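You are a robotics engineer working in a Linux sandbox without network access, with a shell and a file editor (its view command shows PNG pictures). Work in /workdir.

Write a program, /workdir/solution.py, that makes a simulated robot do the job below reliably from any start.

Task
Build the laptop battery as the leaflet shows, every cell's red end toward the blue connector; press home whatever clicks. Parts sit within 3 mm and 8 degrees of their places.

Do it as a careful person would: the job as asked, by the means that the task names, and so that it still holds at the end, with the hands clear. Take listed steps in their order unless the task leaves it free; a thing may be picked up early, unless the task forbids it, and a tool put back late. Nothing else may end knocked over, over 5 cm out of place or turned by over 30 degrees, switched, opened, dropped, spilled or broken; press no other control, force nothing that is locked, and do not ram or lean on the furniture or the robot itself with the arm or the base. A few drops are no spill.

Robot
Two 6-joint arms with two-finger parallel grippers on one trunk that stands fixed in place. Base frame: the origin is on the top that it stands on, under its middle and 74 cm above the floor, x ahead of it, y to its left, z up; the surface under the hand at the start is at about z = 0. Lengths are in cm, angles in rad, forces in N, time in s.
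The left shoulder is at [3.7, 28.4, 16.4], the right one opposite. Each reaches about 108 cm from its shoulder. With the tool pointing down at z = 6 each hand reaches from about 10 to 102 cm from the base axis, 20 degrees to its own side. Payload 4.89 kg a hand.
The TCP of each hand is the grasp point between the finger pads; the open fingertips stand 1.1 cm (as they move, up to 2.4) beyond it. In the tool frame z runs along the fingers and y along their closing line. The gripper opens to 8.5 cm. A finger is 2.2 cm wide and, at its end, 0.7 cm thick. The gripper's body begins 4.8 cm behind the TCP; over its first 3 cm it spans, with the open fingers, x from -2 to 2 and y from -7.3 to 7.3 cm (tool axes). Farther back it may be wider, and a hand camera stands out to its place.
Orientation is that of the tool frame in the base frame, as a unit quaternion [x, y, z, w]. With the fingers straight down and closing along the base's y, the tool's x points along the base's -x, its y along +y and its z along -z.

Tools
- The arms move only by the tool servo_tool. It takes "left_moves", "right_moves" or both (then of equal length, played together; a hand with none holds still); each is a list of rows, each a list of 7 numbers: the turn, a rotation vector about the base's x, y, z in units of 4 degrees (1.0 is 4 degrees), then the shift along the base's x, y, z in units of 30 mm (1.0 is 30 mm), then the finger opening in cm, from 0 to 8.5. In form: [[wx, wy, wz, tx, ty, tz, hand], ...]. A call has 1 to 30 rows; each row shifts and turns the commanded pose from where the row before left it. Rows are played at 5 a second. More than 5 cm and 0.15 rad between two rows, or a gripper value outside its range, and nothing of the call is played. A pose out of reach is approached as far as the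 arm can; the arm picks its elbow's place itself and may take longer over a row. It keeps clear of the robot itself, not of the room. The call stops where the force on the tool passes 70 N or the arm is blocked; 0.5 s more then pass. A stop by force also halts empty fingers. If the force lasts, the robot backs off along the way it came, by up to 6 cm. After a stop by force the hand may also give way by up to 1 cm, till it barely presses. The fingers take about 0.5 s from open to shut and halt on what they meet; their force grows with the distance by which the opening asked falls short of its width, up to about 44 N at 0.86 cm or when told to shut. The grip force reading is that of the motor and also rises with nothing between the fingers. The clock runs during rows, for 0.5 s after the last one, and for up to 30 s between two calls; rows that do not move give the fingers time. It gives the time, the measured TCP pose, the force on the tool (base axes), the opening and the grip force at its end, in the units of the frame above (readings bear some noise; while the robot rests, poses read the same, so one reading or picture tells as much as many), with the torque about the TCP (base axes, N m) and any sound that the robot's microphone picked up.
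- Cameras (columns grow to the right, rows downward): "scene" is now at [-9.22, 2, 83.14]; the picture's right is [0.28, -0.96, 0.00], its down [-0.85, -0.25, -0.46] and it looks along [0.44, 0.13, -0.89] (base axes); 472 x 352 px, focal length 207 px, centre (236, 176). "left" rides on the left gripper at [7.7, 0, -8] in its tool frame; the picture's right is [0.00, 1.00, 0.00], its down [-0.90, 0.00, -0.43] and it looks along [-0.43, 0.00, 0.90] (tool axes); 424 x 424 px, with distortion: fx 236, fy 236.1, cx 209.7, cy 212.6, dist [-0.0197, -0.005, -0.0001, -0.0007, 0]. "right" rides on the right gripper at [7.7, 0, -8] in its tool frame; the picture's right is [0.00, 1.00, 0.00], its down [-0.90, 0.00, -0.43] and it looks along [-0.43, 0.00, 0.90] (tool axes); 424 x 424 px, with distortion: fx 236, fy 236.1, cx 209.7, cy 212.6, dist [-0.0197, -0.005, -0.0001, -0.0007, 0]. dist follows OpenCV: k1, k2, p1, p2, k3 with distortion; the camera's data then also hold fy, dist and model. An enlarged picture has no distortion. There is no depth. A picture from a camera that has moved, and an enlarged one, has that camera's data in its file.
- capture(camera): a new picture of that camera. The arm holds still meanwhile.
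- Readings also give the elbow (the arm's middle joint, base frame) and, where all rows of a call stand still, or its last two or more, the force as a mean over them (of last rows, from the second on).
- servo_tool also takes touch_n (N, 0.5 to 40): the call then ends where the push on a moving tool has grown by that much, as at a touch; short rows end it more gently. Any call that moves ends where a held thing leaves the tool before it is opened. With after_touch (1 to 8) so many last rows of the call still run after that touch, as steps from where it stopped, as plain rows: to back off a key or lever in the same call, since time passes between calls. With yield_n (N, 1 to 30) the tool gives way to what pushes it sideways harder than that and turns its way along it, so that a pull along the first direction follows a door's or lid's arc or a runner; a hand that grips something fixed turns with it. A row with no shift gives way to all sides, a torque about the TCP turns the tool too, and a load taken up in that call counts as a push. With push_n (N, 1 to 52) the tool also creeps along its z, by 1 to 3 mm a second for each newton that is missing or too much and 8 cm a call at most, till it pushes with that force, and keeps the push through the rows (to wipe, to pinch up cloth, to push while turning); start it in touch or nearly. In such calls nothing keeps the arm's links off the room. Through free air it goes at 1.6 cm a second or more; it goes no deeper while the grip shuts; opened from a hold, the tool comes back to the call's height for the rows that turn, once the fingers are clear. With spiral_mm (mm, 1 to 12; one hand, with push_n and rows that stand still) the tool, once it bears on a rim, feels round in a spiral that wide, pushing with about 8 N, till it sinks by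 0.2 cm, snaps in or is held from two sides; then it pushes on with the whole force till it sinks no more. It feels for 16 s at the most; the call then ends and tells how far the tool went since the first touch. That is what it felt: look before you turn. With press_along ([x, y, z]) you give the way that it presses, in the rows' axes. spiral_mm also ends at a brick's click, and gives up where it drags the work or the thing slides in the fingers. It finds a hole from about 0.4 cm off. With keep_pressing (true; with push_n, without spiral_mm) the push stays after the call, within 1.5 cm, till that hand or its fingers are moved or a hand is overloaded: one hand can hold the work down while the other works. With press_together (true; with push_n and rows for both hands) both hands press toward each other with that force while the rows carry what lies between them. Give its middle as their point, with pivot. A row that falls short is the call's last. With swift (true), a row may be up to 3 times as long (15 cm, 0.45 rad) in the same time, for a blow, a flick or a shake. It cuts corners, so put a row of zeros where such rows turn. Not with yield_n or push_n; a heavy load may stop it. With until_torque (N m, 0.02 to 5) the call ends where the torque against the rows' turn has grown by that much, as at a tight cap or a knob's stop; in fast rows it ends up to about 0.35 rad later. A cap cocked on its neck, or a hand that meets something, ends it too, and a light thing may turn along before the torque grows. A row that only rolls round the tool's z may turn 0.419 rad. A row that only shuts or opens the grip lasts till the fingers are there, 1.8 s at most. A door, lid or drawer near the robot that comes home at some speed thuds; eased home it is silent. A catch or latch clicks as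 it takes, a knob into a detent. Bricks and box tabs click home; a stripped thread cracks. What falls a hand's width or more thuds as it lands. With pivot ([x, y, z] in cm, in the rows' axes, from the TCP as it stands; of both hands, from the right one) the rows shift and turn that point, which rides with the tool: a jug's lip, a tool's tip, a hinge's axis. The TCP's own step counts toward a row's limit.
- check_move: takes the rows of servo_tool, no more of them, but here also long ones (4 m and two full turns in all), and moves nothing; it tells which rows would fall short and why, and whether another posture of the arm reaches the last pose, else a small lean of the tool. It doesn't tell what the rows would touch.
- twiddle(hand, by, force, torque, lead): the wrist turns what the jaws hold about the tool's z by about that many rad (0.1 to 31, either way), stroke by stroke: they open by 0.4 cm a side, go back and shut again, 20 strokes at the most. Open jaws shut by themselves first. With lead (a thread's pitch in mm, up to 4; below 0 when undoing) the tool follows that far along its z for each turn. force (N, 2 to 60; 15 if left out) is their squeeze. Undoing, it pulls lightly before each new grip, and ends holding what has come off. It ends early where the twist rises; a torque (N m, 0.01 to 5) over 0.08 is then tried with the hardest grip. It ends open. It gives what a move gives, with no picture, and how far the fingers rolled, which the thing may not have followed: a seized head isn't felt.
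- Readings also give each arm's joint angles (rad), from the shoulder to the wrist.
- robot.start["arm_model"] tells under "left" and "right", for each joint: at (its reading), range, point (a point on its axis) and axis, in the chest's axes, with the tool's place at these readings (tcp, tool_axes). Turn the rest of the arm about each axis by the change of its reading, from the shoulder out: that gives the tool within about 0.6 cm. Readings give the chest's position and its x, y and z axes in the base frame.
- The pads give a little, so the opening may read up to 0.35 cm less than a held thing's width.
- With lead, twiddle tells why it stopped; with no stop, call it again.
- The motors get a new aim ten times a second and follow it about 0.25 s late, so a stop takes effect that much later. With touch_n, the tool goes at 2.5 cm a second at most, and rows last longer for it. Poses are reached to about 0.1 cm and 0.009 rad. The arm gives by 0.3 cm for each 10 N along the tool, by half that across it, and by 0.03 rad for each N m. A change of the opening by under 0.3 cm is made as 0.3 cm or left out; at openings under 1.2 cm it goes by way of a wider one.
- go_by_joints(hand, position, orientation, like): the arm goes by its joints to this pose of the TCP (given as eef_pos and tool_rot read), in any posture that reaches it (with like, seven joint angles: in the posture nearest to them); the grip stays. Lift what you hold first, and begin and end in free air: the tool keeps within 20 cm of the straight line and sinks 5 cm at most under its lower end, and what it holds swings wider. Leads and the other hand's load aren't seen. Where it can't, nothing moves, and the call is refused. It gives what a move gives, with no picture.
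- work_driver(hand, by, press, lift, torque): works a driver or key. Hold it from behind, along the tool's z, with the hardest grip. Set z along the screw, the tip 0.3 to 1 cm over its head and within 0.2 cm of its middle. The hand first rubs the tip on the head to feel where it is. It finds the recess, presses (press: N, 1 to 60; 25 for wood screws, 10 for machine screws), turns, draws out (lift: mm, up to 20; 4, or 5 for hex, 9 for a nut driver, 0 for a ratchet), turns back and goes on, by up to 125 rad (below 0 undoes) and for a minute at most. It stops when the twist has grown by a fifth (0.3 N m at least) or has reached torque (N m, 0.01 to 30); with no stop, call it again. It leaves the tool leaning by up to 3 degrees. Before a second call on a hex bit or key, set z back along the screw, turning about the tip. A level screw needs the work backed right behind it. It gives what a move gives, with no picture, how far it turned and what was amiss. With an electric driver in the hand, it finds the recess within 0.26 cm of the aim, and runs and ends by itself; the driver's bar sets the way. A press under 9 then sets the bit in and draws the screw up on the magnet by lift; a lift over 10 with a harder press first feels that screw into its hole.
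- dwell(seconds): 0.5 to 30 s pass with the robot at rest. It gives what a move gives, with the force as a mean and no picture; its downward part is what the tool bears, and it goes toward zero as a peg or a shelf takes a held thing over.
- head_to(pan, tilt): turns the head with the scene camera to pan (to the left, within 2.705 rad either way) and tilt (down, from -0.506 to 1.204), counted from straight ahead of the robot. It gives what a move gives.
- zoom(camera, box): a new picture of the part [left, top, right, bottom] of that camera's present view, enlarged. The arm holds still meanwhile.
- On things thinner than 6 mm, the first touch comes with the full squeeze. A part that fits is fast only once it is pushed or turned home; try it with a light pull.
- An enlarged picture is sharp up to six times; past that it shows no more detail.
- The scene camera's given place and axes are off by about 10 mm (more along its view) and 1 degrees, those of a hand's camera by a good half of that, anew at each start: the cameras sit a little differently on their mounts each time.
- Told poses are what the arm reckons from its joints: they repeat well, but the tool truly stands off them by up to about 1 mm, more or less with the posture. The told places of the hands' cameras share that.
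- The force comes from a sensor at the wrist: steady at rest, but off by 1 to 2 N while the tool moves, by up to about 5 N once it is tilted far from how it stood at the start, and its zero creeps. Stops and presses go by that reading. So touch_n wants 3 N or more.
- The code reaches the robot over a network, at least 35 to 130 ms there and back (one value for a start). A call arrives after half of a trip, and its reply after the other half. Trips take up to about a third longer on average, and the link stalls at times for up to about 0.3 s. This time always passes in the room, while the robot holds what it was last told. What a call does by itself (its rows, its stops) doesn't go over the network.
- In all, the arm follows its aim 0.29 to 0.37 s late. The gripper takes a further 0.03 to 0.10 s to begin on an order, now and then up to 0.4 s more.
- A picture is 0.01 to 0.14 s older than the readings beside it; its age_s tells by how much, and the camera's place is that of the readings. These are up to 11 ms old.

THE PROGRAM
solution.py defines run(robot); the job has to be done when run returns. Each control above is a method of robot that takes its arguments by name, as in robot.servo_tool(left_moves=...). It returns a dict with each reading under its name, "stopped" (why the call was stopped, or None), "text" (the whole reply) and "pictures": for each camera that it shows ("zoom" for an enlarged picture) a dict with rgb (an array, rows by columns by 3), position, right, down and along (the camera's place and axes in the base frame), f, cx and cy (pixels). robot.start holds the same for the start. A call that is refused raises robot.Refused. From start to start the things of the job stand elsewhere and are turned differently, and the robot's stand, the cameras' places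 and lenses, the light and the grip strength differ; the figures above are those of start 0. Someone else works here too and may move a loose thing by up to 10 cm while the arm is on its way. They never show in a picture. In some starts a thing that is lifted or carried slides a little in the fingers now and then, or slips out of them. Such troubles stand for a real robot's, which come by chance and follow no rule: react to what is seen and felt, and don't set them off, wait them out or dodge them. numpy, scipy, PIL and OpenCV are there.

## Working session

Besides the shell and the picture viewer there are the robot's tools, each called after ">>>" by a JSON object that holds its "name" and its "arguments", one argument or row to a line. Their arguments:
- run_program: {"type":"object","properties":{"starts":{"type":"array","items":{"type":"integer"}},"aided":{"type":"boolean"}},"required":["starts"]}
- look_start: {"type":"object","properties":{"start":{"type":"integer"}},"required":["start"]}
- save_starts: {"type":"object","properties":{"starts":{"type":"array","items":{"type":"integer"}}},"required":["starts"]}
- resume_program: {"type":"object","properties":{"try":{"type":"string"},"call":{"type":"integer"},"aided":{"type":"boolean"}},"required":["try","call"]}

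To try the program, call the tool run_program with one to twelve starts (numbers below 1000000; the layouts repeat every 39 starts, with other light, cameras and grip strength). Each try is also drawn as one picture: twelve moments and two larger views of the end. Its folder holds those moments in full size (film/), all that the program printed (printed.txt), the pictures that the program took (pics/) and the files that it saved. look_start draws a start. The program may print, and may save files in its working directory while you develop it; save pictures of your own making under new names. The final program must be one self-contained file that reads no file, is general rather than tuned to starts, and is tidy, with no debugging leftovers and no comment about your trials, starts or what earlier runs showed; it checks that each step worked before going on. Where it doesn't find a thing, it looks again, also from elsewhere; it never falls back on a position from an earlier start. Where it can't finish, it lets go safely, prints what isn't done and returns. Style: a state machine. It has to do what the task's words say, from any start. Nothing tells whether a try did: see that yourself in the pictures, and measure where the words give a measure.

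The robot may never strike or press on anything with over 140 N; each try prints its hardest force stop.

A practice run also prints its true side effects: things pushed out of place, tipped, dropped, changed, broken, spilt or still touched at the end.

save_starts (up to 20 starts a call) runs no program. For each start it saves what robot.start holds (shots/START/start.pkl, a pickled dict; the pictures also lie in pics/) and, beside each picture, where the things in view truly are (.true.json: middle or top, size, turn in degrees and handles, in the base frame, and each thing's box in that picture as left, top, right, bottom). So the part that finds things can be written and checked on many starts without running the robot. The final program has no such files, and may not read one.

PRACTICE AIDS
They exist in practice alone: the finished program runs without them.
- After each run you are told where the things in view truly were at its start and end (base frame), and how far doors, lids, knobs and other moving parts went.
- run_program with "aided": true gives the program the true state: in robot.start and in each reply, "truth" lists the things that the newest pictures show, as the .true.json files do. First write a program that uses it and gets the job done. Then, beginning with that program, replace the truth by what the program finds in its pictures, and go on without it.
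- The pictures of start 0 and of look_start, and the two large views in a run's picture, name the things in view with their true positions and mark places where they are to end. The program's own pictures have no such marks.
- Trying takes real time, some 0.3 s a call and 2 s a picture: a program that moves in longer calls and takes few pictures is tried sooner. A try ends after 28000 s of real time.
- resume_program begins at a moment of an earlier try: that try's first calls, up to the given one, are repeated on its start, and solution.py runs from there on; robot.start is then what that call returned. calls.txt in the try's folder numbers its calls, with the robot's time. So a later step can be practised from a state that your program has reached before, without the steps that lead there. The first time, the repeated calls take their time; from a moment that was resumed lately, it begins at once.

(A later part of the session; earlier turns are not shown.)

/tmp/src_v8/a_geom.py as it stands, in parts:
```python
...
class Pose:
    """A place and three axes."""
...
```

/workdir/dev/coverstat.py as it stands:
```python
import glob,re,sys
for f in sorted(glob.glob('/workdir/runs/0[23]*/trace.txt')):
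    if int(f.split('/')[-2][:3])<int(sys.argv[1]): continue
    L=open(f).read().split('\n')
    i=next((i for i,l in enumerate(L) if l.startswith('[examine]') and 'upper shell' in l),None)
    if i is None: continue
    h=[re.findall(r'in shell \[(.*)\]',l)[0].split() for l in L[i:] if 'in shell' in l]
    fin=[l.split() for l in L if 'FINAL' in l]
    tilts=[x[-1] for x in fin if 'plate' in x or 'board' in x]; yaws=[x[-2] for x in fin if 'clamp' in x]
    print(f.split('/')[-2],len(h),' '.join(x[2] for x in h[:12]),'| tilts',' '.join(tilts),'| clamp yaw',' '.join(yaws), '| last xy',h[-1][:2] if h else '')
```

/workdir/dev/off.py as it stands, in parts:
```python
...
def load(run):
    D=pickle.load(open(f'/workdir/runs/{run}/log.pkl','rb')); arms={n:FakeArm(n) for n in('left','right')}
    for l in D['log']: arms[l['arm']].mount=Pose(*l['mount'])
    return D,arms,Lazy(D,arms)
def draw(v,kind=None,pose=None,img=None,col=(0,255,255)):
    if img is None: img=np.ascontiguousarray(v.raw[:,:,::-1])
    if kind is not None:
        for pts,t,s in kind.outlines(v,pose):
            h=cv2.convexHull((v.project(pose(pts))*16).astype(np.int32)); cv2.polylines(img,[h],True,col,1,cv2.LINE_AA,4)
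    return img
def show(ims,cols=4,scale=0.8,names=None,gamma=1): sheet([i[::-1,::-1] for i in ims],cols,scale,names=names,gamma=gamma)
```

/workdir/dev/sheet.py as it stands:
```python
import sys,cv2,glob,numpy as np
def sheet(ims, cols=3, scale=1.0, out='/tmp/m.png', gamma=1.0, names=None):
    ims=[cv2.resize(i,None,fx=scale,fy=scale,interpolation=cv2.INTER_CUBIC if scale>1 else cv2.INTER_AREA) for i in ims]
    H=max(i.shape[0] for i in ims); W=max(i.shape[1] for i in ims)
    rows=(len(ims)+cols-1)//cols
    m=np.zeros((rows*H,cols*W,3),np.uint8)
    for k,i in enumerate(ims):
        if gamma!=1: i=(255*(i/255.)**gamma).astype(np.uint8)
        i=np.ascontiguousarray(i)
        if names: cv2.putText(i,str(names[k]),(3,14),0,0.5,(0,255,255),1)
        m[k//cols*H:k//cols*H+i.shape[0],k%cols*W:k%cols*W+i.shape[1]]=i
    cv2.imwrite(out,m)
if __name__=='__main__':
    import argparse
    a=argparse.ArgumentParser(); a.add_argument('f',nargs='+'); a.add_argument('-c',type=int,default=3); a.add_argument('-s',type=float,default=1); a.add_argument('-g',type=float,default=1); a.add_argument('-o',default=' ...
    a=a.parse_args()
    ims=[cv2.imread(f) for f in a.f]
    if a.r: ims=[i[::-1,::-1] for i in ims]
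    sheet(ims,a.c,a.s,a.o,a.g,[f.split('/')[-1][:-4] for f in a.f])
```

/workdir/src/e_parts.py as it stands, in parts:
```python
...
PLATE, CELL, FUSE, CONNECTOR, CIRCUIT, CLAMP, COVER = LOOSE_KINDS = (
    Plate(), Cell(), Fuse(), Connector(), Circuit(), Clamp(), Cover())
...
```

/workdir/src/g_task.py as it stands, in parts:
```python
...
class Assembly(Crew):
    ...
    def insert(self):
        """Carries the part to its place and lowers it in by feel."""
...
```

>>> {"name": "run_program", "arguments": {
  "starts": [156,157,158,159,160,161,162,163,164,165,166,167],
  "aided": true
}}

```text
start 156: the program ran to its end; ended at 1175 s after 916 calls; force stops 0; side effects: none; picture: runs/045_start156/film.png
truly, at the start (base frame, cm): green battery cell middle [26.5, 47.6, 0.9], turned -158.0 degrees; green battery cell middle [22.8, 23.7, 1.9], turned 90.0 degrees; green battery cell middle [42.9, 32.9, 1.9], turned 113.0 degrees; green battery cell middle [28.2, 23.7, 1.9], turned -90.0 degrees; green battery cell middle [22.6, 34.4, 2.1], turned -61.0 degrees; green battery cell middle [33.6, 23.7, 1.9], turned -90.0 degrees; protection board middle [21.8, 5.5, 2.0], turned -90.0 degrees; cell clamp middle [31.5, -12.5, 2.0], turned -82.0 degrees; cell clamp middle [31.5, -17.7, 2.0], turned -100.0 degrees; cell clamp middle [31.5, -22.9, 2.0], turned -86.0 degrees; connector block middle [42.4, -8.7, 1.6], turned 77.0 degrees; thermal fuse middle [42.3, -28.1, 1.4], turned -35.0 degrees; upper battery shell middle [39.5, 5.5, 1.8], turned -90.0 degrees; battery leaflet middle [56.2, 3.6, 13.3], turned -91.0 degrees; lower battery shell middle [29.8, 5.5, 2.2], turned -90.0 degrees; grey job board middle [30.3, 5.5, 1.0],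 turned -90.0 degrees
truly, at the end (base frame, cm): green battery cell middle [28.5, 6.4, 2.1], turned -90.0 degrees; green battery cell middle [30.7, 6.4, 2.1], turned -90.0 degrees; connector block middle [30.5, -5.3, 2.5], turned 90.0 degrees; upper battery shell middle [29.9, 5.6, 2.8], turned -90.0 degrees
real 1351 s | 16 seen, off: [] | 1 notes: The battery is built.

start 157: the program ran to its end; ended at 1306 s after 1053 calls; force stops 0; side effects: none; picture: runs/045_start157/film.png
truly, at the start (base frame, cm): cell clamp middle [31.5, -12.5, 2.0], turned -82.0 degrees; cell clamp middle [31.5, -17.7, 2.0], turned -100.0 degrees; cell clamp middle [31.5, -22.9, 2.0], turned -86.0 degrees; connector block middle [41.1, -14.4, 1.6], turned 118.0 degrees; thermal fuse middle [40.3, -25.5, 1.4], turned -69.0 degrees; upper battery shell middle [39.5, 5.5, 1.8], turned -90.0 degrees; battery leaflet middle [56.8, -2.1, 13.3], turned -91.0 degrees
truly, at the end (base frame, cm): connector block middle [30.5, -5.3, 2.5], turned -90.0 degrees; upper battery shell middle [29.9, 5.5, 2.8], turned -90.0 degrees
real 1499 s | 16 seen, off: [] | 3 notes: The cell clamp is not where it was expected. | The cell clamp is not where it was expected. | The battery is built.

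start 158: the program ran to its end; ended at 1297 s after 1105 calls; force stops 0; side effects: none; picture: runs/045_start158/film.png
truly, at the start (base frame, cm): green battery cell middle [26.7, 33.7, 1.9], turned -6.0 degrees; green battery cell middle [17.8, 23.9, 1.9], turned 83.0 degrees; green battery cell middle [40.7, 31.7, 1.9], turned -36.0 degrees; green battery cell middle [28.2, 23.7, 1.9], turned -90.0 degrees; green battery cell middle [16.9, 36.4, 1.9], turned -166.0 degrees; green battery cell middle [47.0, 7.2, 0.9], turned 92.0 degrees; protection board middle [21.8, 5.5, 2.0], turned -90.0 degrees; cell clamp middle [31.5, -12.5, 2.0], turned -82.0 degrees; cell clamp middle [31.5, -17.7, 2.0], turned -100.0 degrees; cell clamp middle [31.5, -22.9, 2.0], turned -86.0 degrees; connector block middle [41.7, -13.7, 1.6], turned 141.0 degrees; thermal fuse middle [45.0, -27.5, 0.7], turned 96.0 degrees; upper battery shell middle [38.2, 1.3, 1.8], turned -90.0 degrees; battery leaflet middle [57.6, 2.5, 13.3], turned -88.0 degrees; lower battery shell middle [29.8, 5.5, 2.2], turned -90.0 degrees; grey job board middle [30.3, 5.5, 1.0], turned -90.0 degrees
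truly, at the end (base frame, cm): green battery cell middle [28.5, 13.3, 2.1], turned -90.0 degrees; green battery cell middle [30.8, 6.3, 2.1], turned -90.0 degrees; connector block middle [30.5, -5.4, 2.5], turned -90.0 degrees; upper battery shell middle [29.9, 5.4, 2.8], turned -90.0 degrees
real 1479 s | 16 seen, off: [] | 1 notes: The battery is built.

start 159: the program ran to its end; ended at 1149 s after 951 calls; force stops 0; side effects: none; picture: runs/045_start159/film.png
truly, at the start (base frame, cm): green battery cell middle [45.7, 35.4, 1.9], turned 155.0 degrees; green battery cell middle [24.7, 41.1, 1.9], turned 22.0 degrees; green battery cell middle [44.1, 40.9, 1.9], turned -14.0 degrees; green battery cell middle [33.2, 28.7, 1.9], turned -90.0 degrees; green battery cell middle [38.2, 53.3, 0.9], turned 164.0 degrees; green battery cell middle [43.0, 27.4, 1.9], turned 19.0 degrees; protection board middle [26.8, 10.5, 2.0], turned -90.0 degrees; cell clamp middle [36.5, -7.5, 2.0], turned -82.0 degrees; cell clamp middle [36.5, -12.7, 2.0], turned -100.0 degrees; cell clamp middle [36.5, -17.9, 2.0], turned -86.0 degrees; connector block middle [46.5, -7.6, 1.6], turned 40.0 degrees; thermal fuse middle [46.7, -23.4, 1.4], turned 153.0 degrees; upper battery shell middle [44.5, 10.5, 1.8], turned -90.0 degrees; battery leaflet middle [61.3, 6.7, 13.3], turned -90.0 degrees; orange cloth middle [33.8, -48.1, 1.7], its own corners [[31.4, -44.2, 0.1], [26.1, -51.9, 0.3], [36.8, -56.6, 0.1], [44.6, -39.0, 0.1]], 29% lying open; lower battery shell middle [34.8, 10.5, 2.2], turned -90.0 degrees
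truly, at the end (base frame, cm): green battery cell middle [35.7, 4.5, 2.1], turned -90.0 degrees; green battery cell middle [33.5, 18.4, 2.1], turned -90.0 degrees; green battery cell middle [33.5, 4.6, 2.1], turned -90.0 degrees; green battery cell middle [35.7, 11.4, 2.1], turned -90.0 degrees; connector block middle [35.4, -0.4, 2.5], turned -90.0 degrees; upper battery shell middle [34.8, 10.5, 2.8], turned -90.0 degrees
real 1345 s | 16 seen, off: [] | 3 notes: pick: the cell seems to have moved | The cell is not where it was expected. | The battery is built.

start 160: the program ran to its end; ended at 1378 s after 1062 calls; force stops 0; side effects: none; picture: runs/045_start160/film.png
truly, at the start (base frame, cm): green battery cell middle [47.5, 42.0, 1.9], turned -177.0 degrees; green battery cell middle [46.2, 31.8, 1.9], turned 160.0 degrees; green battery cell middle [42.2, 27.0, 1.9], turned -14.0 degrees; connector block middle [50.5, -4.6, 1.1], turned -10.0 degrees; thermal fuse middle [55.5, -13.9, 0.4], turned -20.0 degrees; upper battery shell middle [44.5, 10.5, 1.8], turned -90.0 degrees; battery leaflet middle [61.3, 10.5, 13.3], turned -90.0 degrees; orange cloth middle [33.8, -48.1, 1.7], its own corners [[31.4, -44.2, 0.1], [26.1, -51.9, 0.3], [36.8, -56.6, 0.1], [44.6, -39.0, 0.1]], 29% lying open
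truly, at the end (base frame, cm): green battery cell middle [33.6, 11.5, 2.1], turned -90.0 degrees; green battery cell middle [35.7, 4.5, 2.1], turned -90.0 degrees; green battery cell middle [35.8, 11.5, 2.1], turned -90.0 degrees; connector block middle [35.5, -0.3, 2.5], turned 90.0 degrees; upper battery shell middle [34.9, 10.5, 2.8], turned -90.0 degrees
real 1572 s | 15 seen, off: [] | 1 notes: The battery is built.

start 161: the program ran to its end; ended at 1146 s after 970 calls; force stops 0; side effects: none; picture: runs/045_start161/film.png
truly, at the start (base frame, cm): green battery cell middle [45.5, 42.9, 1.9], turned -26.0 degrees; cell clamp middle [36.5, -7.5, 2.0], turned -82.0 degrees; cell clamp middle [36.5, -12.7, 2.0], turned -100.0 degrees; cell clamp middle [36.5, -17.9, 2.0], turned -86.0 degrees; connector block middle [47.1, -9.2, 1.6], turned 118.0 degrees; thermal fuse middle [47.5, -20.2, 1.4], turned -1.0 degrees; upper battery shell middle [44.5, 10.5, 1.8], turned -90.0 degrees; battery leaflet middle [61.2, 3.4, 13.3], turned -91.0 degrees
truly, at the end (base frame, cm): green battery cell middle [33.5, 4.8, 2.1], turned -90.0 degrees; connector block middle [35.5, -0.2, 2.5], turned -90.0 degrees; upper battery shell middle [34.9, 10.6, 2.8], turned -90.0 degrees
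real 1306 s | 16 seen, off: [] | 2 notes: The cell clamp is not where it was expected. | The battery is built.

start 162: the program ran to its end; ended at 1212 s after 975 calls; force stops 0; side effects: none; picture: runs/045_start162/film.png
truly, at the start (base frame, cm): green battery cell middle [44.8, 40.9, 1.9], turned 38.0 degrees; green battery cell middle [29.7, 37.8, 2.0], turned 145.0 degrees; green battery cell middle [33.2, 28.7, 1.9], turned -90.0 degrees; green battery cell middle [44.2, 29.4, 1.9], turned -124.0 degrees; protection board middle [26.8, 10.5, 2.0], turned -90.0 degrees; connector block middle [41.5, -8.4, 1.6], turned 103.0 degrees; thermal fuse middle [47.8, -21.7, 1.4], turned -129.0 degrees; upper battery shell middle [44.5, 10.5, 1.8], turned -90.0 degrees; battery leaflet middle [61.3, 10.5, 13.3], turned -90.0 degrees
truly, at the end (base frame, cm): green battery cell middle [33.5, 11.5, 2.1], turned -90.0 degrees; green battery cell middle [35.7, 11.5, 2.1], turned -90.0 degrees; connector block middle [35.5, -0.3, 2.5], turned -90.0 degrees; upper battery shell middle [34.8, 10.6, 2.8], turned -90.0 degrees
real 1394 s | 15 seen, off: [] | 4 notes: insert: the part slipped out of the fingers | The cell is not where it was expected. | The cell clamp is not where it was expected. | The battery is built.

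start 163: the program ran to its end; ended at 1170 s after 953 calls; force stops 0; side effects: none; picture: runs/045_start163/film.png
truly, at the start (base frame, cm): green battery cell middle [47.8, 29.7, 1.9], turned 81.0 degrees; green battery cell middle [22.4, 26.3, 1.9], turned -139.0 degrees; green battery cell middle [25.5, 36.2, 1.9], turned 92.0 degrees; green battery cell middle [33.2, 23.7, 1.9], turned -90.0 degrees; green battery cell middle [42.2, 38.6, 1.9], turned -25.0 degrees; green battery cell middle [38.6, 23.7, 1.9], turned -90.0 degrees; protection board middle [26.8, 5.5, 2.0], turned -90.0 degrees; cell clamp middle [36.5, -12.5, 2.0], turned -82.0 degrees; cell clamp middle [36.5, -17.7, 2.0], turned -100.0 degrees; cell clamp middle [36.5, -22.9, 2.0], turned -86.0 degrees; connector block middle [41.1, -14.5, 1.6], turned 85.0 degrees; thermal fuse middle [47.5, -24.1, 1.4], turned -9.0 degrees; upper battery shell middle [44.5, 5.5, 1.8], turned -90.0 degrees; battery leaflet middle [61.5, 3.7, 13.3], turned -93.0 degrees
truly, at the end (base frame, cm): green battery cell middle [33.5, 13.4, 2.1], turned -90.0 degrees; connector block middle [35.5, -5.3, 2.5], turned -89.0 degrees; upper battery shell middle [34.9, 5.6, 2.8], turned -90.0 degrees
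real 1385 s | 16 seen, off: [] | 4 notes: insert: the part slipped out of the fingers | The cell is not where it was expected. | insert: the part slipped out of the fingers | The battery is built.

start 164: the program ran to its end; ended at 1134 s after 874 calls; force stops 0; side effects: none; picture: runs/045_start164/film.png
truly, at the start (base frame, cm): contact plate middle [28.3, -7.0, 1.9], turned -90.0 degrees; contact plate middle [28.3, -10.8, 1.9], turned -90.0 degrees; contact plate middle [28.3, -14.6, 1.9], turned -90.0 degrees; contact plate middle [28.3, -18.4, 1.9], turned -90.0 degrees; green battery cell middle [41.5, 37.9, 1.9], turned -73.0 degrees; green battery cell middle [36.1, 43.9, 2.0], turned 117.0 degrees; green battery cell middle [33.2, 28.7, 1.9], turned -90.0 degrees; green battery cell middle [47.5, 37.8, 1.9], turned -55.0 degrees; green battery cell middle [44.0, 30.2, 1.9], turned 128.0 degrees; cell clamp middle [36.5, -7.5, 2.0], turned -82.0 degrees; cell clamp middle [36.5, -12.7, 2.0], turned -100.0 degrees; cell clamp middle [36.5, -17.9, 2.0], turned -86.0 degrees; connector block middle [47.4, -10.1, 1.6], turned 37.0 degrees; thermal fuse middle [48.0, -21.8, 1.4], turned -49.0 degrees; upper battery shell middle [44.5, 10.5, 1.8], turned -90.0 degrees; battery leaflet middle [62.1, 8.4, 13.3], turned -89.0 degrees
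truly, at the end (base frame, cm): green battery cell middle [35.8, 4.7, 2.1], turned -90.0 degrees; green battery cell middle [33.6, 18.3, 2.1], turned -90.0 degrees; green battery cell middle [35.7, 11.5, 2.1], turned -90.0 degrees; connector block middle [35.5, -0.3, 2.5], turned 89.0 degrees; upper battery shell middle [34.9, 10.6, 2.8], turned -90.0 degrees
real 1348 s | 14 seen, off: [] | 1 notes: The battery is built.

start 165: the program ran to its end; ended at 1265 s after 1036 calls; force stops 0; side effects: none; picture: runs/045_start165/film.png
truly, at the start (base frame, cm): green battery cell middle [18.6, 29.2, 1.9], turned -2.0 degrees; green battery cell middle [28.2, 33.5, 1.9], turned 90.0 degrees; green battery cell middle [28.2, 23.7, 1.9], turned -90.0 degrees; green battery cell middle [36.0, 45.5, 0.9], turned -1.0 degrees; green battery cell middle [38.5, 22.2, 1.9], turned -38.0 degrees; protection board middle [21.8, 5.5, 2.0], turned -90.0 degrees; cell clamp middle [31.5, -12.5, 2.0], turned -82.0 degrees; cell clamp middle [31.5, -17.7, 2.0], turned -100.0 degrees; cell clamp middle [31.5, -22.9, 2.0], turned -86.0 degrees; connector block middle [42.3, -11.4, 1.6], turned 82.0 degrees; thermal fuse middle [51.2, -22.5, 0.4], turned -150.0 degrees; upper battery shell middle [39.5, 5.5, 1.8], turned -90.0 degrees; battery leaflet middle [57.4, 2.9, 13.3], turned -93.0 degrees; orange cloth middle [28.8, -53.1, 1.7], its own corners [[26.4, -49.2, 0.1], [21.1, -56.9, 0.3], [31.8, -61.6, 0.1], [39.6, -44.0, 0.1]], 29% lying open
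truly, at the end (base frame, cm): green battery cell middle [28.5, -0.3, 2.1], turned -90.0 degrees; green battery cell middle [30.7, 6.5, 2.1], turned -90.0 degrees; connector block middle [30.5, -5.2, 2.5], turned 90.0 degrees; upper battery shell middle [29.9, 5.6, 2.8], turned -90.0 degrees
real 1522 s | 16 seen, off: [] | 4 notes: The thermal fuse is not where it was expected. | The cell clamp is not where it was expected. | The cell clamp is not where it was expected. | The battery is built.

start 166: the program ran to its end; ended at 1298 s after 1017 calls; force stops 0; side effects: none; picture: runs/045_start166/film.png
truly, at the start (base frame, cm): green battery cell middle [42.6, 42.6, 1.9], turned -122.0 degrees; cell clamp middle [31.5, -17.9, 2.0], turned -86.0 degrees; connector block middle [36.0, -8.3, 1.6], turned 85.0 degrees; thermal fuse middle [45.3, -17.5, 0.4], turned -139.0 degrees; upper battery shell middle [39.5, 10.5, 1.8], turned -90.0 degrees; battery leaflet middle [57.7, 1.2, 13.3], turned -90.0 degrees
truly, at the end (base frame, cm): green battery cell middle [28.6, 11.4, 2.1], turned -90.0 degrees; connector block middle [30.5, -0.2, 2.5], turned 90.0 degrees; upper battery shell middle [29.9, 10.6, 2.8], turned -90.0 degrees
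real 1474 s | 16 seen, off: ['1:plate[-0.1  0.1  0. ] y0 t8'] | 2 notes: insert: the part slipped out of the fingers | The battery is built.

start 167: the program ran to its end; ended at 2467 s after 1892 calls; force stops 0; side effects: pack upper is still touched; picture: runs/045_start167/film.png
truly, at the start (base frame, cm): cell clamp middle [31.5, -7.5, 2.0], turned -82.0 degrees; cell clamp middle [31.5, -12.7, 2.0], turned -100.0 degrees; cell clamp middle [31.5, -17.9, 2.0], turned -86.0 degrees; connector block middle [41.1, -9.0, 1.6], turned 83.0 degrees; thermal fuse middle [39.9, -20.3, 1.4], turned 126.0 degrees; upper battery shell middle [39.5, 10.5, 1.8], turned -90.0 degrees; battery leaflet middle [57.5, 4.3, 13.3], turned -88.0 degrees
truly, at the end (base frame, cm): upper battery shell middle [29.7, 6.2, 5.4], turned -89.0 degrees; lower battery shell middle [29.9, 10.6, 2.2], turned -90.0 degrees; grey job board middle [30.3, 10.5, 1.0], turned -90.0 degrees; battery leaflet middle [57.5, 4.3, 13.3], turned -88.0 degrees
real 3117 s | 16 seen, off: [] | 13 notes:   File "solution.py", line 2680, in run |   File "solution.py", line 2083, in run |   File "solution.py", line 2649, in g | KeyboardInterrupt
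```

```bash
cd /workdir && grep -v "^\[\|^   " runs/045_start167/trace.txt | uniq -c; python3 dev/coverstat.py 45; sed -i 's#runs/0\[23\]\*#runs/0[2-9]*#' dev/coverstat.py; python3 dev/coverstat.py 45; grep -n "FINAL" runs/045_start167/trace.txt runs/045_start166/trace.txt
```

```text
      2 The cell clamp is not where it was expected.
      6 insert: the upper shell does not go in
      1 Traceback (most recent call last):
      1   File "solution.py", line 2680, in run
      1   File "solution.py", line 2083, in run
      1   File "solution.py", line 2649, in g
      1 KeyboardInterrupt
      1 
045_start156 4 0.55 1.13 0.96 0.19 | tilts 0 0 0 0 0 | clamp yaw 0.0 0.0 0.0 | last xy ['-0.03', '0.03']
045_start157 1 0.18 | tilts 0 0 0 0 0 | clamp yaw 0.0 -1.0 0.0 | last xy ['-0.07', '-0.01']
045_start158 1 0.13 | tilts 0 0 0 0 0 | clamp yaw 0.0 0.0 0.0 | last xy ['-0.02', '0.06']
045_start159 2 0.91 0.12 | tilts 0 0 0 0 0 | clamp yaw 0.0 0.0 0.0 | last xy ['-0.04', '-0.08']
045_start160 8 0.98 1.02 0.97 0.95 0.99 1. 0.99 0.16 | tilts 0 0 0 0 0 | clamp yaw 0.0 0.0 | last xy ['0.11', '-0.14']
045_start161 4 0.89 0.95 0.91 0.12 | tilts 0 0 0 0 0 | clamp yaw 0.0 0.0 0.0 | last xy ['-0.09', '0.']
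045_start162 6 0.54 1.15 1.02 0.57 0.69 0.3 | tilts 0 0 0 0 0 | clamp yaw 1.0 0.0 | last xy ['-0.09', '-0.05']
045_start163 1 0.13 | tilts 0 0 0 0 0 | clamp yaw 0.0 0.0 0.0 | last xy ['0.', '0.01']
045_start164 5 0.53 1.1 0.97 0.67 0.12 | tilts 0 0 0 0 | clamp yaw 4.0 0.0 0.0 | last xy ['0.07', '0.']
045_start165 8 0.99 1.09 0.99 0.58 1.19 0.88 0.6 0.29 | tilts 0 0 0 0 0 | clamp yaw 0.0 0.0 0.0 | last xy ['-0.3', '-0.08']
045_start166 1 0.18 | tilts 0 8 0 0 0 | clamp yaw 0.0 0.0 0.0 | last xy ['-0.07', '0.01']
045_start167 138 1.37 1.38 1.38 1.39 1.34 1.32 1.31 1.29 1.28 1.28 1.26 1.25 | tilts 0 0 0 1 0 | clamp yaw 0.0 0.0 0.0 | last xy ['-0.03', '-0.21']
runs/045_start167/trace.txt:641:   FINAL 0 contact plate [-0.12 -0.05  0.  ] 0.0 0
runs/045_start167/trace.txt:642:   FINAL 1 contact plate [0.01 0.05 0.  ] -1.0 0
runs/045_start167/trace.txt:643:   FINAL 2 contact plate [0.05 0.05 0.  ] 0.0 0
runs/045_start167/trace.txt:644:   FINAL 3 contact plate [-0.    0.05  0.  ] 0.0 1
runs/045_start167/trace.txt:645:   FINAL 4 cell [-0.16  0.05  0.  ] 0.0 23
runs/045_start167/trace.txt:646:   FINAL 5 cell [-0.02 -0.05  0.  ] 0.0 0
runs/045_start167/trace.txt:647:   FINAL 6 cell [ 0.03 -0.05  0.  ] 0.0 0
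runs/045_start167/trace.txt:648:   FINAL 7 cell [-0.16 -0.05  0.  ] 0.0 45
runs/045_start167/trace.txt:649:   FINAL 8 cell [ 0.08 -0.05  0.  ] 0.0 0
runs/045_start167/trace.txt:650:   FINAL 9 cell [ 0.03 -0.05  0.  ] 0.0 1
runs/045_start167/trace.txt:651:   FINAL 10 thermal fuse [-0.08 -0.01  0.  ] 0.0 0
runs/045_start167/trace.txt:652:   FINAL 11 connector [-0.08 -0.04  0.  ] 0.0 0
runs/045_start167/trace.txt:653:   FINAL 12 protection board [-0.01  0.03 -0.05] 0.0 0
runs/045_start167/trace.txt:654:   FINAL 13 cell clamp [-0.02 -0.05 -0.03] 0.0 0
runs/045_start167/trace.txt:655:   FINAL 14 cell clamp [ 0.01 -0.05 -0.03] 0.0 0
runs/045_start167/trace.txt:656:   FINAL 15 cell clamp [-0.05 -0.05 -0.03] 0.0 0
runs/045_start166/trace.txt:433:   FINAL 0 contact plate [-0.12 -0.05  0.  ] 0.0 0
runs/045_start166/trace.txt:434:   FINAL 1 contact plate [-0.08  0.05  0.  ] 0.0 8
runs/045_start166/trace.txt:435:   FINAL 2 contact plate [0.05 0.05 0.  ] 1.0 0
runs/045_start166/trace.txt:436:   FINAL 3 contact plate [-0.   -0.05  0.  ] 0.0 0
runs/045_start166/trace.txt:437:   FINAL 4 cell [-0.05  0.05  0.  ] 0.0 0
runs/045_start166/trace.txt:438:   FINAL 5 cell [ 0.08 -0.05  0.  ] 0.0 0
runs/045_start166/trace.txt:439:   FINAL 6 cell [0.03 0.05 0.  ] 0.0 23
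runs/045_start166/trace.txt:440:   FINAL 7 cell [-0.16  0.05  0.  ] 0.0 0
runs/045_start166/trace.txt:441:   FINAL 8 cell [0.08 0.05 0.  ] 0.0 0
runs/045_start166/trace.txt:442:   FINAL 9 cell [ 0.12 -0.05  0.  ] -1.0 135
runs/045_start166/trace.txt:443:   FINAL 10 thermal fuse [ 0.02 -0.01  0.  ] 0.0 0
runs/045_start166/trace.txt:444:   FINAL 11 connector [ 0.02 -0.04  0.  ] 0.0 0
runs/045_start166/trace.txt:445:   FINAL 12 protection board [-0.01 -0.06  0.05] 0.0 0
runs/045_start166/trace.txt:446:   FINAL 13 cell clamp [-0.02 -0.05 -0.03] 0.0 0
runs/045_start166/trace.txt:447:   FINAL 14 cell clamp [ 0.01 -0.05 -0.03] 0.0 0
runs/045_start166/trace.txt:448:   FINAL 15 cell clamp [ 0.05 -0.05 -0.03] 0.0 0
```

View /workdir/runs/045_start167/film.png

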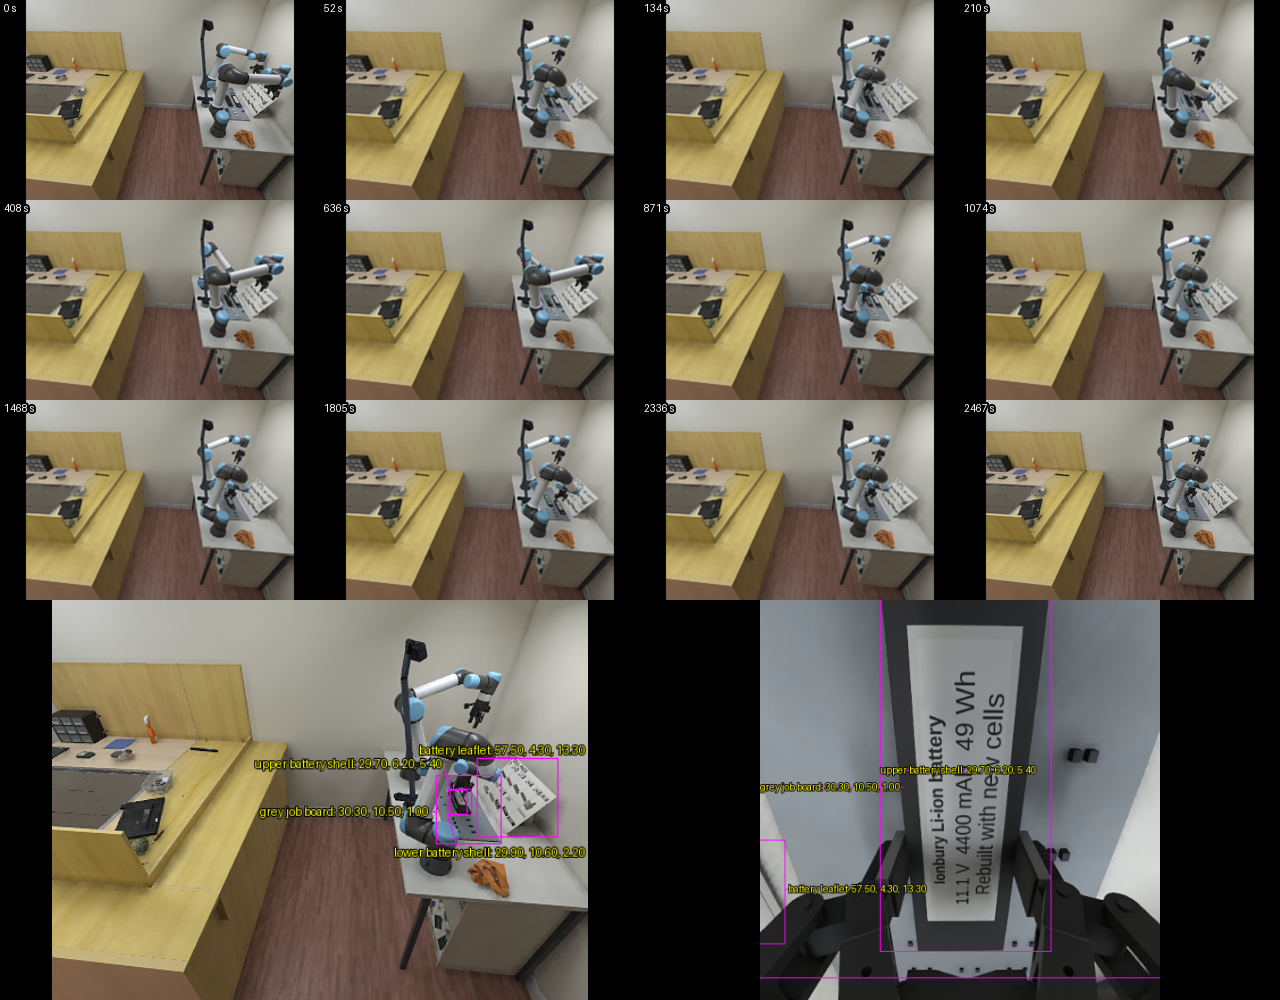

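```bash
cd /workdir && n=$(grep -n "examine.*upper shell" runs/045_start167/trace.txt | head -1 | cut -d: -f1); sed -n "$((n-3)),\$p" runs/045_start167/trace.txt | grep -v "   feel" | cut -c1-220 | head -90
```

```text
   standing act plate v[168] #364 sup 0.77 [29.53 21.71  2.14] y-89.9 t1.3 R2[0.02 0.   1.  ] T[29.5, 21.7, 2.1] y-90 t0
[inspect] t=1168 call=933 
   standing act plate v[169] #373 sup 0.85 [29.61  1.09  2.16] y-89.8 t2.2 R2[0.04 0.   1.  ] T[29.6, 1.1, 2.1] y-90 t0
[examine] t=1171 call=936 upper shell [0. 0.]
   recognise per shell v[170, 171] #376 sup 0.78 [39.51 10.5   1.89] y-90.1 t0.0 R2[ 0. -0.  1.] 
   take_in v170 {}
   plan right fit cost 0.0 open 7.00 roll 44 z[-0. -0. -1.] 0.8s
[pick] t=1175 call=943 
   #377 per shell v[172] sup 0.83 [39.56 10.71  1.88] y-90.1 t0.1 d[ 0.04  0.21 -0.  ] w[-0. -0.  0.] 
   take w 5.64 (5.60) F [-0.4 -1.1  0.2]
[insert] t=1188 call=950 
   #378 per shell v[173] sup 0.50 [29.91 10.61  6.06] y-89.0 t0.5 d[ 0.   -0.01  0.02] w[ 0.  -0.1 -0.6] T[30.0, 4.2, 6.0] y-89 t0
   #379 per shell v[173] sup 0.51 [29.9  10.61  6.01] y-89.0 t0.1 d[ 0.   -0.01  0.06] w[-0.   0.2 -0.6] T[30.0, 4.2, 6.0] y-89 t0
   HOLD per shell truth-expected (tool axes) [ 6.45 -0.06 -0.01] tilt 0; taken [ 0.04 -0.   -0.05]
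insert: the upper shell does not go in
[recover] t=1349 call=1072 
[set_aside] t=1353 call=1074 
   spots 14 failures 1
   take_in v174 {}
[examine] t=1364 call=1082 upper shell [0. 0.]
   shell v175 [29.85 10.57  1.07] y-90.04 d[ 0.01 -0.01] [29.8, 10.6, 2.2]
   recognise per shell v[177, 178] #382 sup 0.48 [39.28  2.97  1.93] y-89.8 t0.0 R2[0. 0. 1.] T[39.3, -2.9, 1.8] y-90 t0
   take_in v177 {}
   plan right fit cost 0.0 open 7.00 roll 50 z[ 0. -0. -1.] 0.8s
[pick] t=1375 call=1096 
   #383 per shell v[179] sup 0.46 [39.31  2.96  1.92] y-89.8 t0.0 d[ 0.03 -0.01 -0.  ] w[ 0.  -0.   0.1] T[39.3, -2.9, 1.8] y-90 t0
   take w 5.61 (5.60) F [-0.6 -2.1  1.4]
[insert] t=1389 call=1103 
   #384 per shell v[180] sup 0.53 [29.84 10.57  5.94] y-90.0 t0.5 d[-0.   -0.01  0.03] w[-0.  -0.1 -0.2] T[29.8, 4.7, 5.9] y-90 t0
   #385 per shell v[180] sup 0.54 [29.84 10.57  5.88] y-90.0 t0.2 d[-0.   -0.02  0.09] w[-0.   0.4 -0.2] T[29.8, 4.7, 5.9] y-90 t0
   HOLD per shell truth-expected (tool axes) [5.84 0.   0.01] tilt 0; taken [-0.03 -0.   -0.01]
insert: the upper shell does not go in
[recover] t=1569 call=1244 
[set_aside] t=1573 call=1246 
   spots 14 failures 1
   take_in v181 {}
[examine] t=1586 call=1254 upper shell [0. 0.]
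   shell v182 [29.89 10.58  1.07] y-90.21 d[-0.01  0.03] [29.8, 10.6, 2.2]
   recognise per shell v[184, 185] #389 sup 0.48 [39.34 17.13  1.92] y-90.1 t0.0 R2[0. 0. 1.] T[39.3, 11.5, 1.8] y-90 t0
   take_in v184 {}
   plan right fit cost 0.0 open 7.00 roll 40 z[ 0. -0. -1.] 0.7s
[pick] t=1596 call=1267 
   #390 per shell v[186] sup 0.45 [39.37 17.12  1.91] y-90.1 t0.0 d[ 0.04 -0.01 -0.  ] w[ 0. -0. -0.] T[39.3, 11.5, 1.8] y-90 t0
   take w 5.61 (5.60) F [-0.6 -2.5  1.6]
[insert] t=1610 call=1274 
   #391 per shell v[187] sup 0.51 [29.89 10.64  6.05] y-90.1 t0.4 d[ 0.   -0.    0.03] w[-0.  -0.3  0.3] T[29.8, 5.0, 6.0] y-90 t0
   #392 per shell v[187] sup 0.56 [29.9  10.64  5.95] y-90.2 t0.5 d[ 0.01 -0.01  0.14] w[-0.   0.6  0.4] T[29.8, 5.0, 6.0] y-90 t0
   HOLD per shell truth-expected (tool axes) [5.65 0.13 0.04] tilt 0; taken [ 0.    0.02 -0.04]
insert: the upper shell does not go in
[recover] t=1788 call=1414 
[set_aside] t=1791 call=1416 
   spots 14 failures 1
   take_in v188 {}
[examine] t=1805 call=1426 upper shell [0. 0.]
   shell v189 [29.91 10.6   1.07] y-90.04 d[-0.02  0.02] [29.9, 10.6, 2.2]
   recognise per shell v[191, 192] #395 sup 0.51 [39.31  3.12  1.92] y-90.1 t0.0 R2[0. 0. 1.] T[39.3, -2.2, 1.8] y-90 t0
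   take_in v191 {}
   plan right fit cost 0.0 open 7.00 roll 50 z[ 0. -0. -1.] 0.7s
[pick] t=1816 call=1439 
   #396 per shell v[193] sup 0.49 [39.33  3.12  1.91] y-90.0 t0.0 d[ 0.02 -0.   -0.  ] w[ 0. -0.  0.] T[39.3, -2.2, 1.8] y-90 t0
   take w 5.61 (5.60) F [ 0.7 -2.1 -0.2]
[insert] t=1828 call=1446 
   #397 per shell v[194] sup 0.55 [29.94 10.5   5.9 ] y-90.1 t0.5 d[ 0.   -0.01  0.03] w[-0.  -0.7 -0. ] T[29.9, 5.2, 5.8] y-90 t0
   #398 per shell v[194] sup 0.57 [29.94 10.5   5.83] y-90.1 t0.1 d[ 0.01 -0.01  0.1 ] w[-0.  -0.3 -0. ] T[29.9, 5.2, 5.8] y-90 t0
   HOLD per shell truth-expected (tool axes) [ 5.31 -0.01  0.15] tilt 0; taken [ 0.01 -0.02 -0.01]
insert: the upper shell does not go in
[recover] t=2008 call=1574 
[set_aside] t=2011 call=1576 
   spots 14 failures 1
   take_in v195 {}
[examine] t=2022 call=1584 upper shell [0. 0.]
   shell v196 [29.89 10.56  1.07] y-89.97 d[ 0.04 -0.02] [29.9, 10.6, 2.2]
   recognise per shell v[198, 199] #401 sup 0.49 [39.23 16.69  1.91] y-90.0 t0.0 R2[ 0. -0.  1.] T[39.2, 12.3, 1.8] y-90 t0
   take_in v198 {}
   plan right fit cost 0.0 open 7.00 roll 40 z[-0. -0. -1.] 0.7s
[pick] t=2034 call=1599 
   #402 per shell v[200] sup 0.50 [39.27 16.59  1.91] y-90.0 t0.0 d[ 0.04 -0.1  -0.  ] w[ 0.  -0.   0.1] T[39.2, 12.3, 1.8] y-90 t0
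   take w 5.61 (5.60) F [ 0.9 -2.5 -0.6]
[insert] t=2048 call=1606 
   #403 per shell v[201] sup 0.59 [29.94 10.54  6.01] y-90.2 t0.3 d[ 0.   -0.01  0.03] w[ 0.  -0.4 -0.1] T[29.9, 6.1, 6.0] y-90 t0
   #404 per shell v[201] sup 0.62 [29.93 10.54  5.96] y-90.2 t0.1 d[ 0.   -0.01  0.08] w[-0.  -0.1 -0.1] T[29.9, 6.1, 6.0] y-90 t0
   HOLD per shell truth-expected (tool axes) [ 4.46 -0.02  0.07] tilt 0; taken [ 0.02 -0.02  0.03]
insert: the upper shell does not go in
[recover] t=2236 call=1729 
[set_aside] t=2239 call=1731 
   spots 14 failures 1
   take_in v202 {}
[examine] t=2251 call=1739 upper shell [0. 0.]
   shell v203 [29.91 10.6   1.07] y-89.97 d[-0.04  0.02] [29.9, 10.6, 2.2]
   recognise per shell v[205, 206] #407 sup 0.54 [39.28  3.43  1.91] y-90.0 t0.0 R2[ 0. -0.  1.] T[39.3, -1.0, 1.8] y-90 t0
```

```bash
cd /workdir && cat src/c_vision.py; cat dev/off.py
```

```text
# ---------------------------------------------------------------- pictures

HUES = {"red": (3, 20, 0.40), "green": (140, 42, 0.27), "gold": (43, 13, 0.48), "blue": (218, 20, 0.42),
        "orange": (24, 9, 0.60)}


def ramp(values, middle, width):
    return np.clip((values - middle) / width + 0.5, 0, 1)


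class View:
    """One picture with its camera."""

    def __init__(self, picture, arm):
        self.arm = arm
        self.told = Pose(picture["position"] + arm.offset, np.column_stack([picture[k] for k in ("right", "down", "along")]))
        self.f, self.centre = picture["f"], vec(picture["cx"], picture["cy"])
        rgb = cv2.GaussianBlur(picture["rgb"].astype(np.float32) / 255, (0, 0), 0.7)
        if arm.white is None:
            arm.white = self.colour_cast(rgb)
        self.rgb = rgb / arm.white
        self.grey = self.rgb.mean(axis=2)
        self.hue, self.saturation, self.value = cv2.split(cv2.cvtColor(self.rgb, cv2.COLOR_RGB2HSV))
        self.maps, self.blind = {}, np.zeros(self.grey.shape, np.float32)
        self.hide(hand_solids(arm.pose, arm.width)[:FINGER_BOXES], 0.04)

    @staticmethod
    def colour_cast(rgb):
        """The colour of the pale things that fill most of a wide view."""
        pixels = rgb.reshape(-1, 3)
        top = pixels.max(axis=1)
        pale = pixels[(top > np.median(top) * 0.7) & (top < 0.98) & (pixels.min(axis=1) > 0.68 * top)]
        cast = np.mean(pale / pale.mean(axis=1, keepdims=True), axis=0) if len(pale) else np.ones(3)
        return cast.astype(np.float32)

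    @property
    def camera(self):
        return self.told @ self.arm.mount

    def project(self, points):
        q = self.camera.local(points)
        return self.centre + self.f * q[..., :2] / np.maximum(q[..., 2:], 0.1)

    def scale(self, point):
        """Pixels to the cm at a point."""
        return self.f / max(self.camera.local(point)[2], 0.1)

    def rays(self, pixels):
        q = (np.asarray(pixels, float) - self.centre) / self.f
        return np.concatenate([q, np.ones_like(q[..., :1])], axis=-1) @ self.camera.R.T

    def at_height(self, pixels, z):
        rays, origin = self.rays(pixels), self.camera.p
        return origin + rays * ((z - origin[2]) / np.minimum(rays[..., 2:], -0.05))

    def inside(self, pixels, margin=0):
        return np.all((pixels >= margin) & (pixels <= np.array(self.grey.shape[::-1]) - 1 - margin), axis=-1)

    def sample(self, image, pixels):
        return map_coordinates(image, [pixels[..., 1], pixels[..., 0]], order=1, mode="nearest")

    def tint(self, name):
        """How much each pixel has the named colour or shade."""
        if name not in self.maps:
            self.maps[name] = self.make_tint(name).astype(np.float32)
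        return self.maps[name]

    def make_tint(self, name):
        if name == "cell":
            return np.minimum(1, cv2.morphologyEx(self.tint("green") + self.tint("red"), cv2.MORPH_CLOSE, np.ones((5, 5))))
        if name == "circuit":
            hue = cv2.cvtColor(cv2.GaussianBlur(self.rgb, (0, 0), 1.2), cv2.COLOR_RGB2HSV)[..., 0]
            return self.tint("green") * (1 - 0.7 * ramp(hue, 153, 14))
        if name == "bright":
            return np.log(np.maximum(self.rgb.min(axis=2), 0.03)) * 2.2
        if name == "dark":
            return -np.minimum(self.value / np.percentile(self.value, 85), 1) * 1.8
        if name == "pale":
            shrink = 2 / self.scale(self.at_height(vec(212, 212), 1))
            small = cv2.resize(np.clip(self.grey * 200, 1, 255).astype(np.uint8), None, None, shrink, shrink, cv2.INTER_AREA)
            return self.grey * 200 / cv2.resize(cv2.medianBlur(small, 15), self.grey.shape[::-1]) * (self.saturation < 0.25)
        hue, spread, least = HUES[name]
        return ramp(spread - np.abs(wrap(self.hue - hue)), 0, 8) * ramp(self.saturation, least, 0.2) * ramp(self.value, 0.1, 0.08)

    def mask(self, tint, level, operation=cv2.MORPH_OPEN, pixels=3):
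        return cv2.morphologyEx((self.tint(tint) > level).astype(np.uint8), operation, np.ones((pixels, pixels))) > 0

    def covered(self, solids, margin):
        """Which pixels the solids cover."""
        mask = np.zeros(self.grey.shape, np.uint8)
        for solid in solids:
            points = solid.corners(margin)
            if self.camera.local(points)[:, 2].min() > 0.5:
                cv2.fillConvexPoly(mask, cv2.convexHull(self.project(points).round().astype(np.int32)), 1)
        return mask > 0

    def hide(self, solids, margin):
        """Marks the pixels that the solids cover as telling nothing of what is behind them."""
        self.blind[self.covered(solids, margin)] = 1

    def blobs(self, mask, z):
        """The patches of a mask as (middle, area, outline), laid on the level z."""
        count, labels, stats, middles = cv2.connectedComponentsWithStats((mask & (self.blind < 0.5)).astype(np.uint8))
        found = []
        for index in range(1, count):
            if stats[index, cv2.CC_STAT_AREA] >= 4:
                middle, across, down = self.at_height(middles[index] + [[0, 0], [1, 0], [0, 1]], z)
                area = stats[index, cv2.CC_STAT_AREA] * np.linalg.norm(np.cross(across - middle, down - middle))
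                hull = cv2.convexHull(np.argwhere(labels == index)[:, ::-1].astype(np.int32))[:, 0]
                found.append((middle, area, self.at_height(hull, z)))
        return found

    def edges(self, points, pose, tint, sign, reach):
        """Spots on the outline of a convex body, their outward normals, and where the picture has its edge."""
        pixels = self.project(pose(points))
        order = ConvexHull(pixels, qhull_options="QJ").vertices
        nexts = np.roll(order, -1)
        sides = pixels[nexts] - pixels[order]
        lengths = np.maximum(np.linalg.norm(sides, axis=1), 1e-9)
        counts = np.round(lengths / max(5, lengths.sum() / 110)).astype(int)
        counts = np.maximum(counts, (5 if len(order) <= 6 else 1) * (lengths > 2))
        index = np.repeat(np.arange(len(order)), counts)
        share = np.concatenate([np.linspace(0, 1, n + 2)[1:-1] for n in counts])[:, None]
        spots = points[order[index]] * (1 - share) + points[nexts[index]] * share
        normals = sides[index][:, ::-1] * (1, -1) / lengths[index][:, None]
        pixels = self.project(pose(spots))
        shown = self.inside(pixels, 4) & (self.sample(self.blind, pixels) < 0.5)
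        spots, normals, pixels = spots[shown], normals[shown], pixels[shown]
        if not len(spots):
            return spots, normals, pixels, np.zeros(0, bool)
        span = max(2.0, reach * self.scale(pose.p))
        band = int(np.clip(span / 2, 4, 8))
        offsets = np.arange(-int(2 * span) - band, int(2 * span) + band + 1) / 2
        sums = np.cumsum(self.sample(self.tint(tint), pixels[:, None] + offsets[:, None] * normals[:, None]), axis=1)
        steps = (2 * sums[:, band:-band] - sums[:, :-2 * band] - sums[:, 2 * band:]) / band
        steps = sign * steps if sign else np.abs(steps)
        offsets = offsets[band:-band] + 0.25
        best = np.argmax(steps * (1 - 0.35 * (offsets / span) ** 2), axis=1)
        peak = steps[np.arange(len(best)), best]
        near = np.abs(offsets - offsets[best][:, None]) <= band / 2
        weights = np.maximum(steps - 0.6 * peak[:, None], 0) * near + 1e-9 * near
        shift = (weights * offsets).sum(axis=1) / weights.sum(axis=1)
        return spots, normals, pixels + shift[:, None] * normals, peak > 0.25


LEVEL = vec(0.5, 0.5, 0.02, 0.1, 0.1, 10)


def fit(kind, start, views, spread, frame=np.eye(3), reach=0.5):
    """Moves a model till its outline lies on the edges in the views; gives the pose and the share of the outline found.

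    spread tells how far the pose may be from start: in cm along, and in degrees about, the axes of frame.
    """
    spread = np.concatenate([spread[:3], np.radians(spread[3:])])
    delta, support = np.zeros(6), 0.0

    def moved(d):
        return Pose(start.p + frame @ d[:3], Rotation.from_rotvec(frame @ d[3:]).as_matrix() @ start.R)

    for span in (reach, reach, reach / 2, max(reach / 4, 0.08), 0.07):
        pose = moved(delta)
        matches = [(view, *view.edges(points, pose, tint, sign, span))
                   for view in views for points, tint, sign in kind.outlines(view, pose)]
        matches = [m for m in matches if len(m[1])]
        if not matches:
            return start, 0.0
        found = np.concatenate([m[4] for m in matches])
        grain = np.concatenate([np.full(len(m[1]), np.hypot(0.012, 0.5 / m[0].scale(pose.p))) for m in matches])

        def misses(d):
            at = moved(d)
            return np.concatenate([((view.project(at(spots)) - edge) * normals).sum(axis=1) / view.scale(pose.p)
                                   for view, spots, normals, edge, _ in matches])

        for _ in range(4):
            miss = misses(delta)
            slopes = np.column_stack([(misses(delta + 1e-4 * e) - miss) / 1e-4 for e in np.eye(6)])
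            weight = found / (1 + (miss / np.maximum(span / 3, grain)) ** 2) / (8 * grain ** 2)
            normal = slopes.T @ (slopes * weight[:, None]) + np.diag(spread ** -2.0)
            delta = delta - np.linalg.solve(normal, slopes.T @ (weight * miss) + delta / spread ** 2)
        support = np.sum(found * np.exp(-(misses(delta) / (0.03 + 2 * grain)) ** 2)) / max(len(found), 12)
    return moved(delta), support


def outline_merit(view, plane, outline):
    """How well a line of points in the x, y plane of a pose runs along edges in a view, give or take a little shift."""
    shifts = np.array(list(product(np.arange(-10, 11) * 0.015, repeat=2)))
    channels, total = cv2.split(np.log(view.rgb + 0.03)), 0
    for a, b in zip(outline, outline[1:]):
        spots = np.linspace(a, b, round(np.linalg.norm(b - a) / 0.02))[1:-1] + shifts[:, None]
        step = 0.025 * unit(vec(b[1] - a[1], a[0] - b[0]))
        inner, outer = (view.project(plane.p + (spots + side * step) @ plane.R[:, :2].T) for side in (1, -1))
        contrast = np.linalg.norm([view.sample(channel, inner) - view.sample(channel, outer) for channel in channels], axis=0)
        total = total + np.sqrt(contrast).sum(axis=1)
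    return total.max()


def triangulate(view_a, pixels_a, view_b, pixels_b):
    """Where the rays through matched pixels meet, and by how much they miss each other."""
    a, b = view_a.rays(pixels_a), view_b.rays(pixels_b)
    gap = view_b.camera.p - view_a.camera.p
    across = np.cross(a, b)
    square = (across ** 2).sum(axis=1)
    along = (np.cross(gap, b) * across).sum(axis=1) / square
    return view_a.camera.p + a * along[:, None], np.abs(across @ gap) / np.sqrt(square)


def rectangle(outline):
    """Middle, length, width and heading of the smallest rectangle round a level outline."""
    (x, y), (a, b), heading = cv2.minAreaRect(outline[:, :2].astype(np.float32))
    return vec(x, y, outline[0, 2]), max(a, b), min(a, b), heading if a >= b else heading + 90
"""offline helpers: load logs as Views"""
import sys,pickle,glob
sys.path.insert(0,'/workdir/dev')
from sheet import sheet
for f in sorted(glob.glob('/workdir/src/*.py')): exec(compile(open(f).read(),f,'exec'))
np.set_printoptions(precision=2,suppress=True,linewidth=220)
class FakeArm:
    def __init__(s,name): s.name=name; s.mount=Pose((0,0,0)); s.white=None; s.offset=np.zeros(3)
class Lazy:
    def __init__(s,D,arms): s.D,s.arms,s.c=D,arms,{}
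    def __len__(s): return len(s.D['log'])
    def __getitem__(s,i):
        if isinstance(i,slice): return [s[j] for j in range(*i.indices(len(s)))]
        if i not in s.c:
            if len(s.c)>60: s.c.pop(next(iter(s.c)))
            l=s.D['log'][i]; a=s.arms[l['arm']]; a.pose=Pose(*l['tool']); a.width=l['width']; a.white=l['white']; a.offset=l.get('offset',np.zeros(3))
            v=View(l['pic'],a); v.tool=a.pose; v.tag=l['tag']; v.truth=l['truth']; v.target=l['target']; v.raw=l['pic']['rgb']; v.index=i; s.c[i]=v
        return s.c[i]
    def tagged(s,tag,arm=None): return [i for i,l in enumerate(s.D['log']) if l['tag']==tag and arm in(None,l['arm'])]
def load(run):
    D=pickle.load(open(f'/workdir/runs/{run}/log.pkl','rb')); arms={n:FakeArm(n) for n in('left','right')}
    for l in D['log']: arms[l['arm']].mount=Pose(*l['mount'])
    return D,arms,Lazy(D,arms)
def draw(v,kind=None,pose=None,img=None,col=(0,255,255)):
    if img is None: img=np.ascontiguousarray(v.raw[:,:,::-1])
    if kind is not None:
        for pts,t,s in kind.outlines(v,pose):
            h=cv2.convexHull((v.project(pose(pts))*16).astype(np.int32)); cv2.polylines(img,[h],True,col,1,cv2.LINE_AA,4)
    return img
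def show(ims,cols=4,scale=0.8,names=None,gamma=1): sheet([i[::-1,::-1] for i in ims],cols,scale,names=names,gamma=gamma)
```

```bash
cd /workdir && cat > /tmp/a.py <<'E'
import sys; sys.path.insert(0,'dev')
from off import *
D,arms,V=load('045_start167')
F=D['fits']
ims=[];names=[]
for fi in (376,377,378,382,383):
    f=F[fi]
    for vi in f['views']:
        ims.append(draw(V[vi],COVER,Pose(*f['pose']))); names.append('%d v%d'%(fi,vi))
show(ims,4,0.8,names)
E
python3 /tmp/a.py
```

```text
(no output)
```

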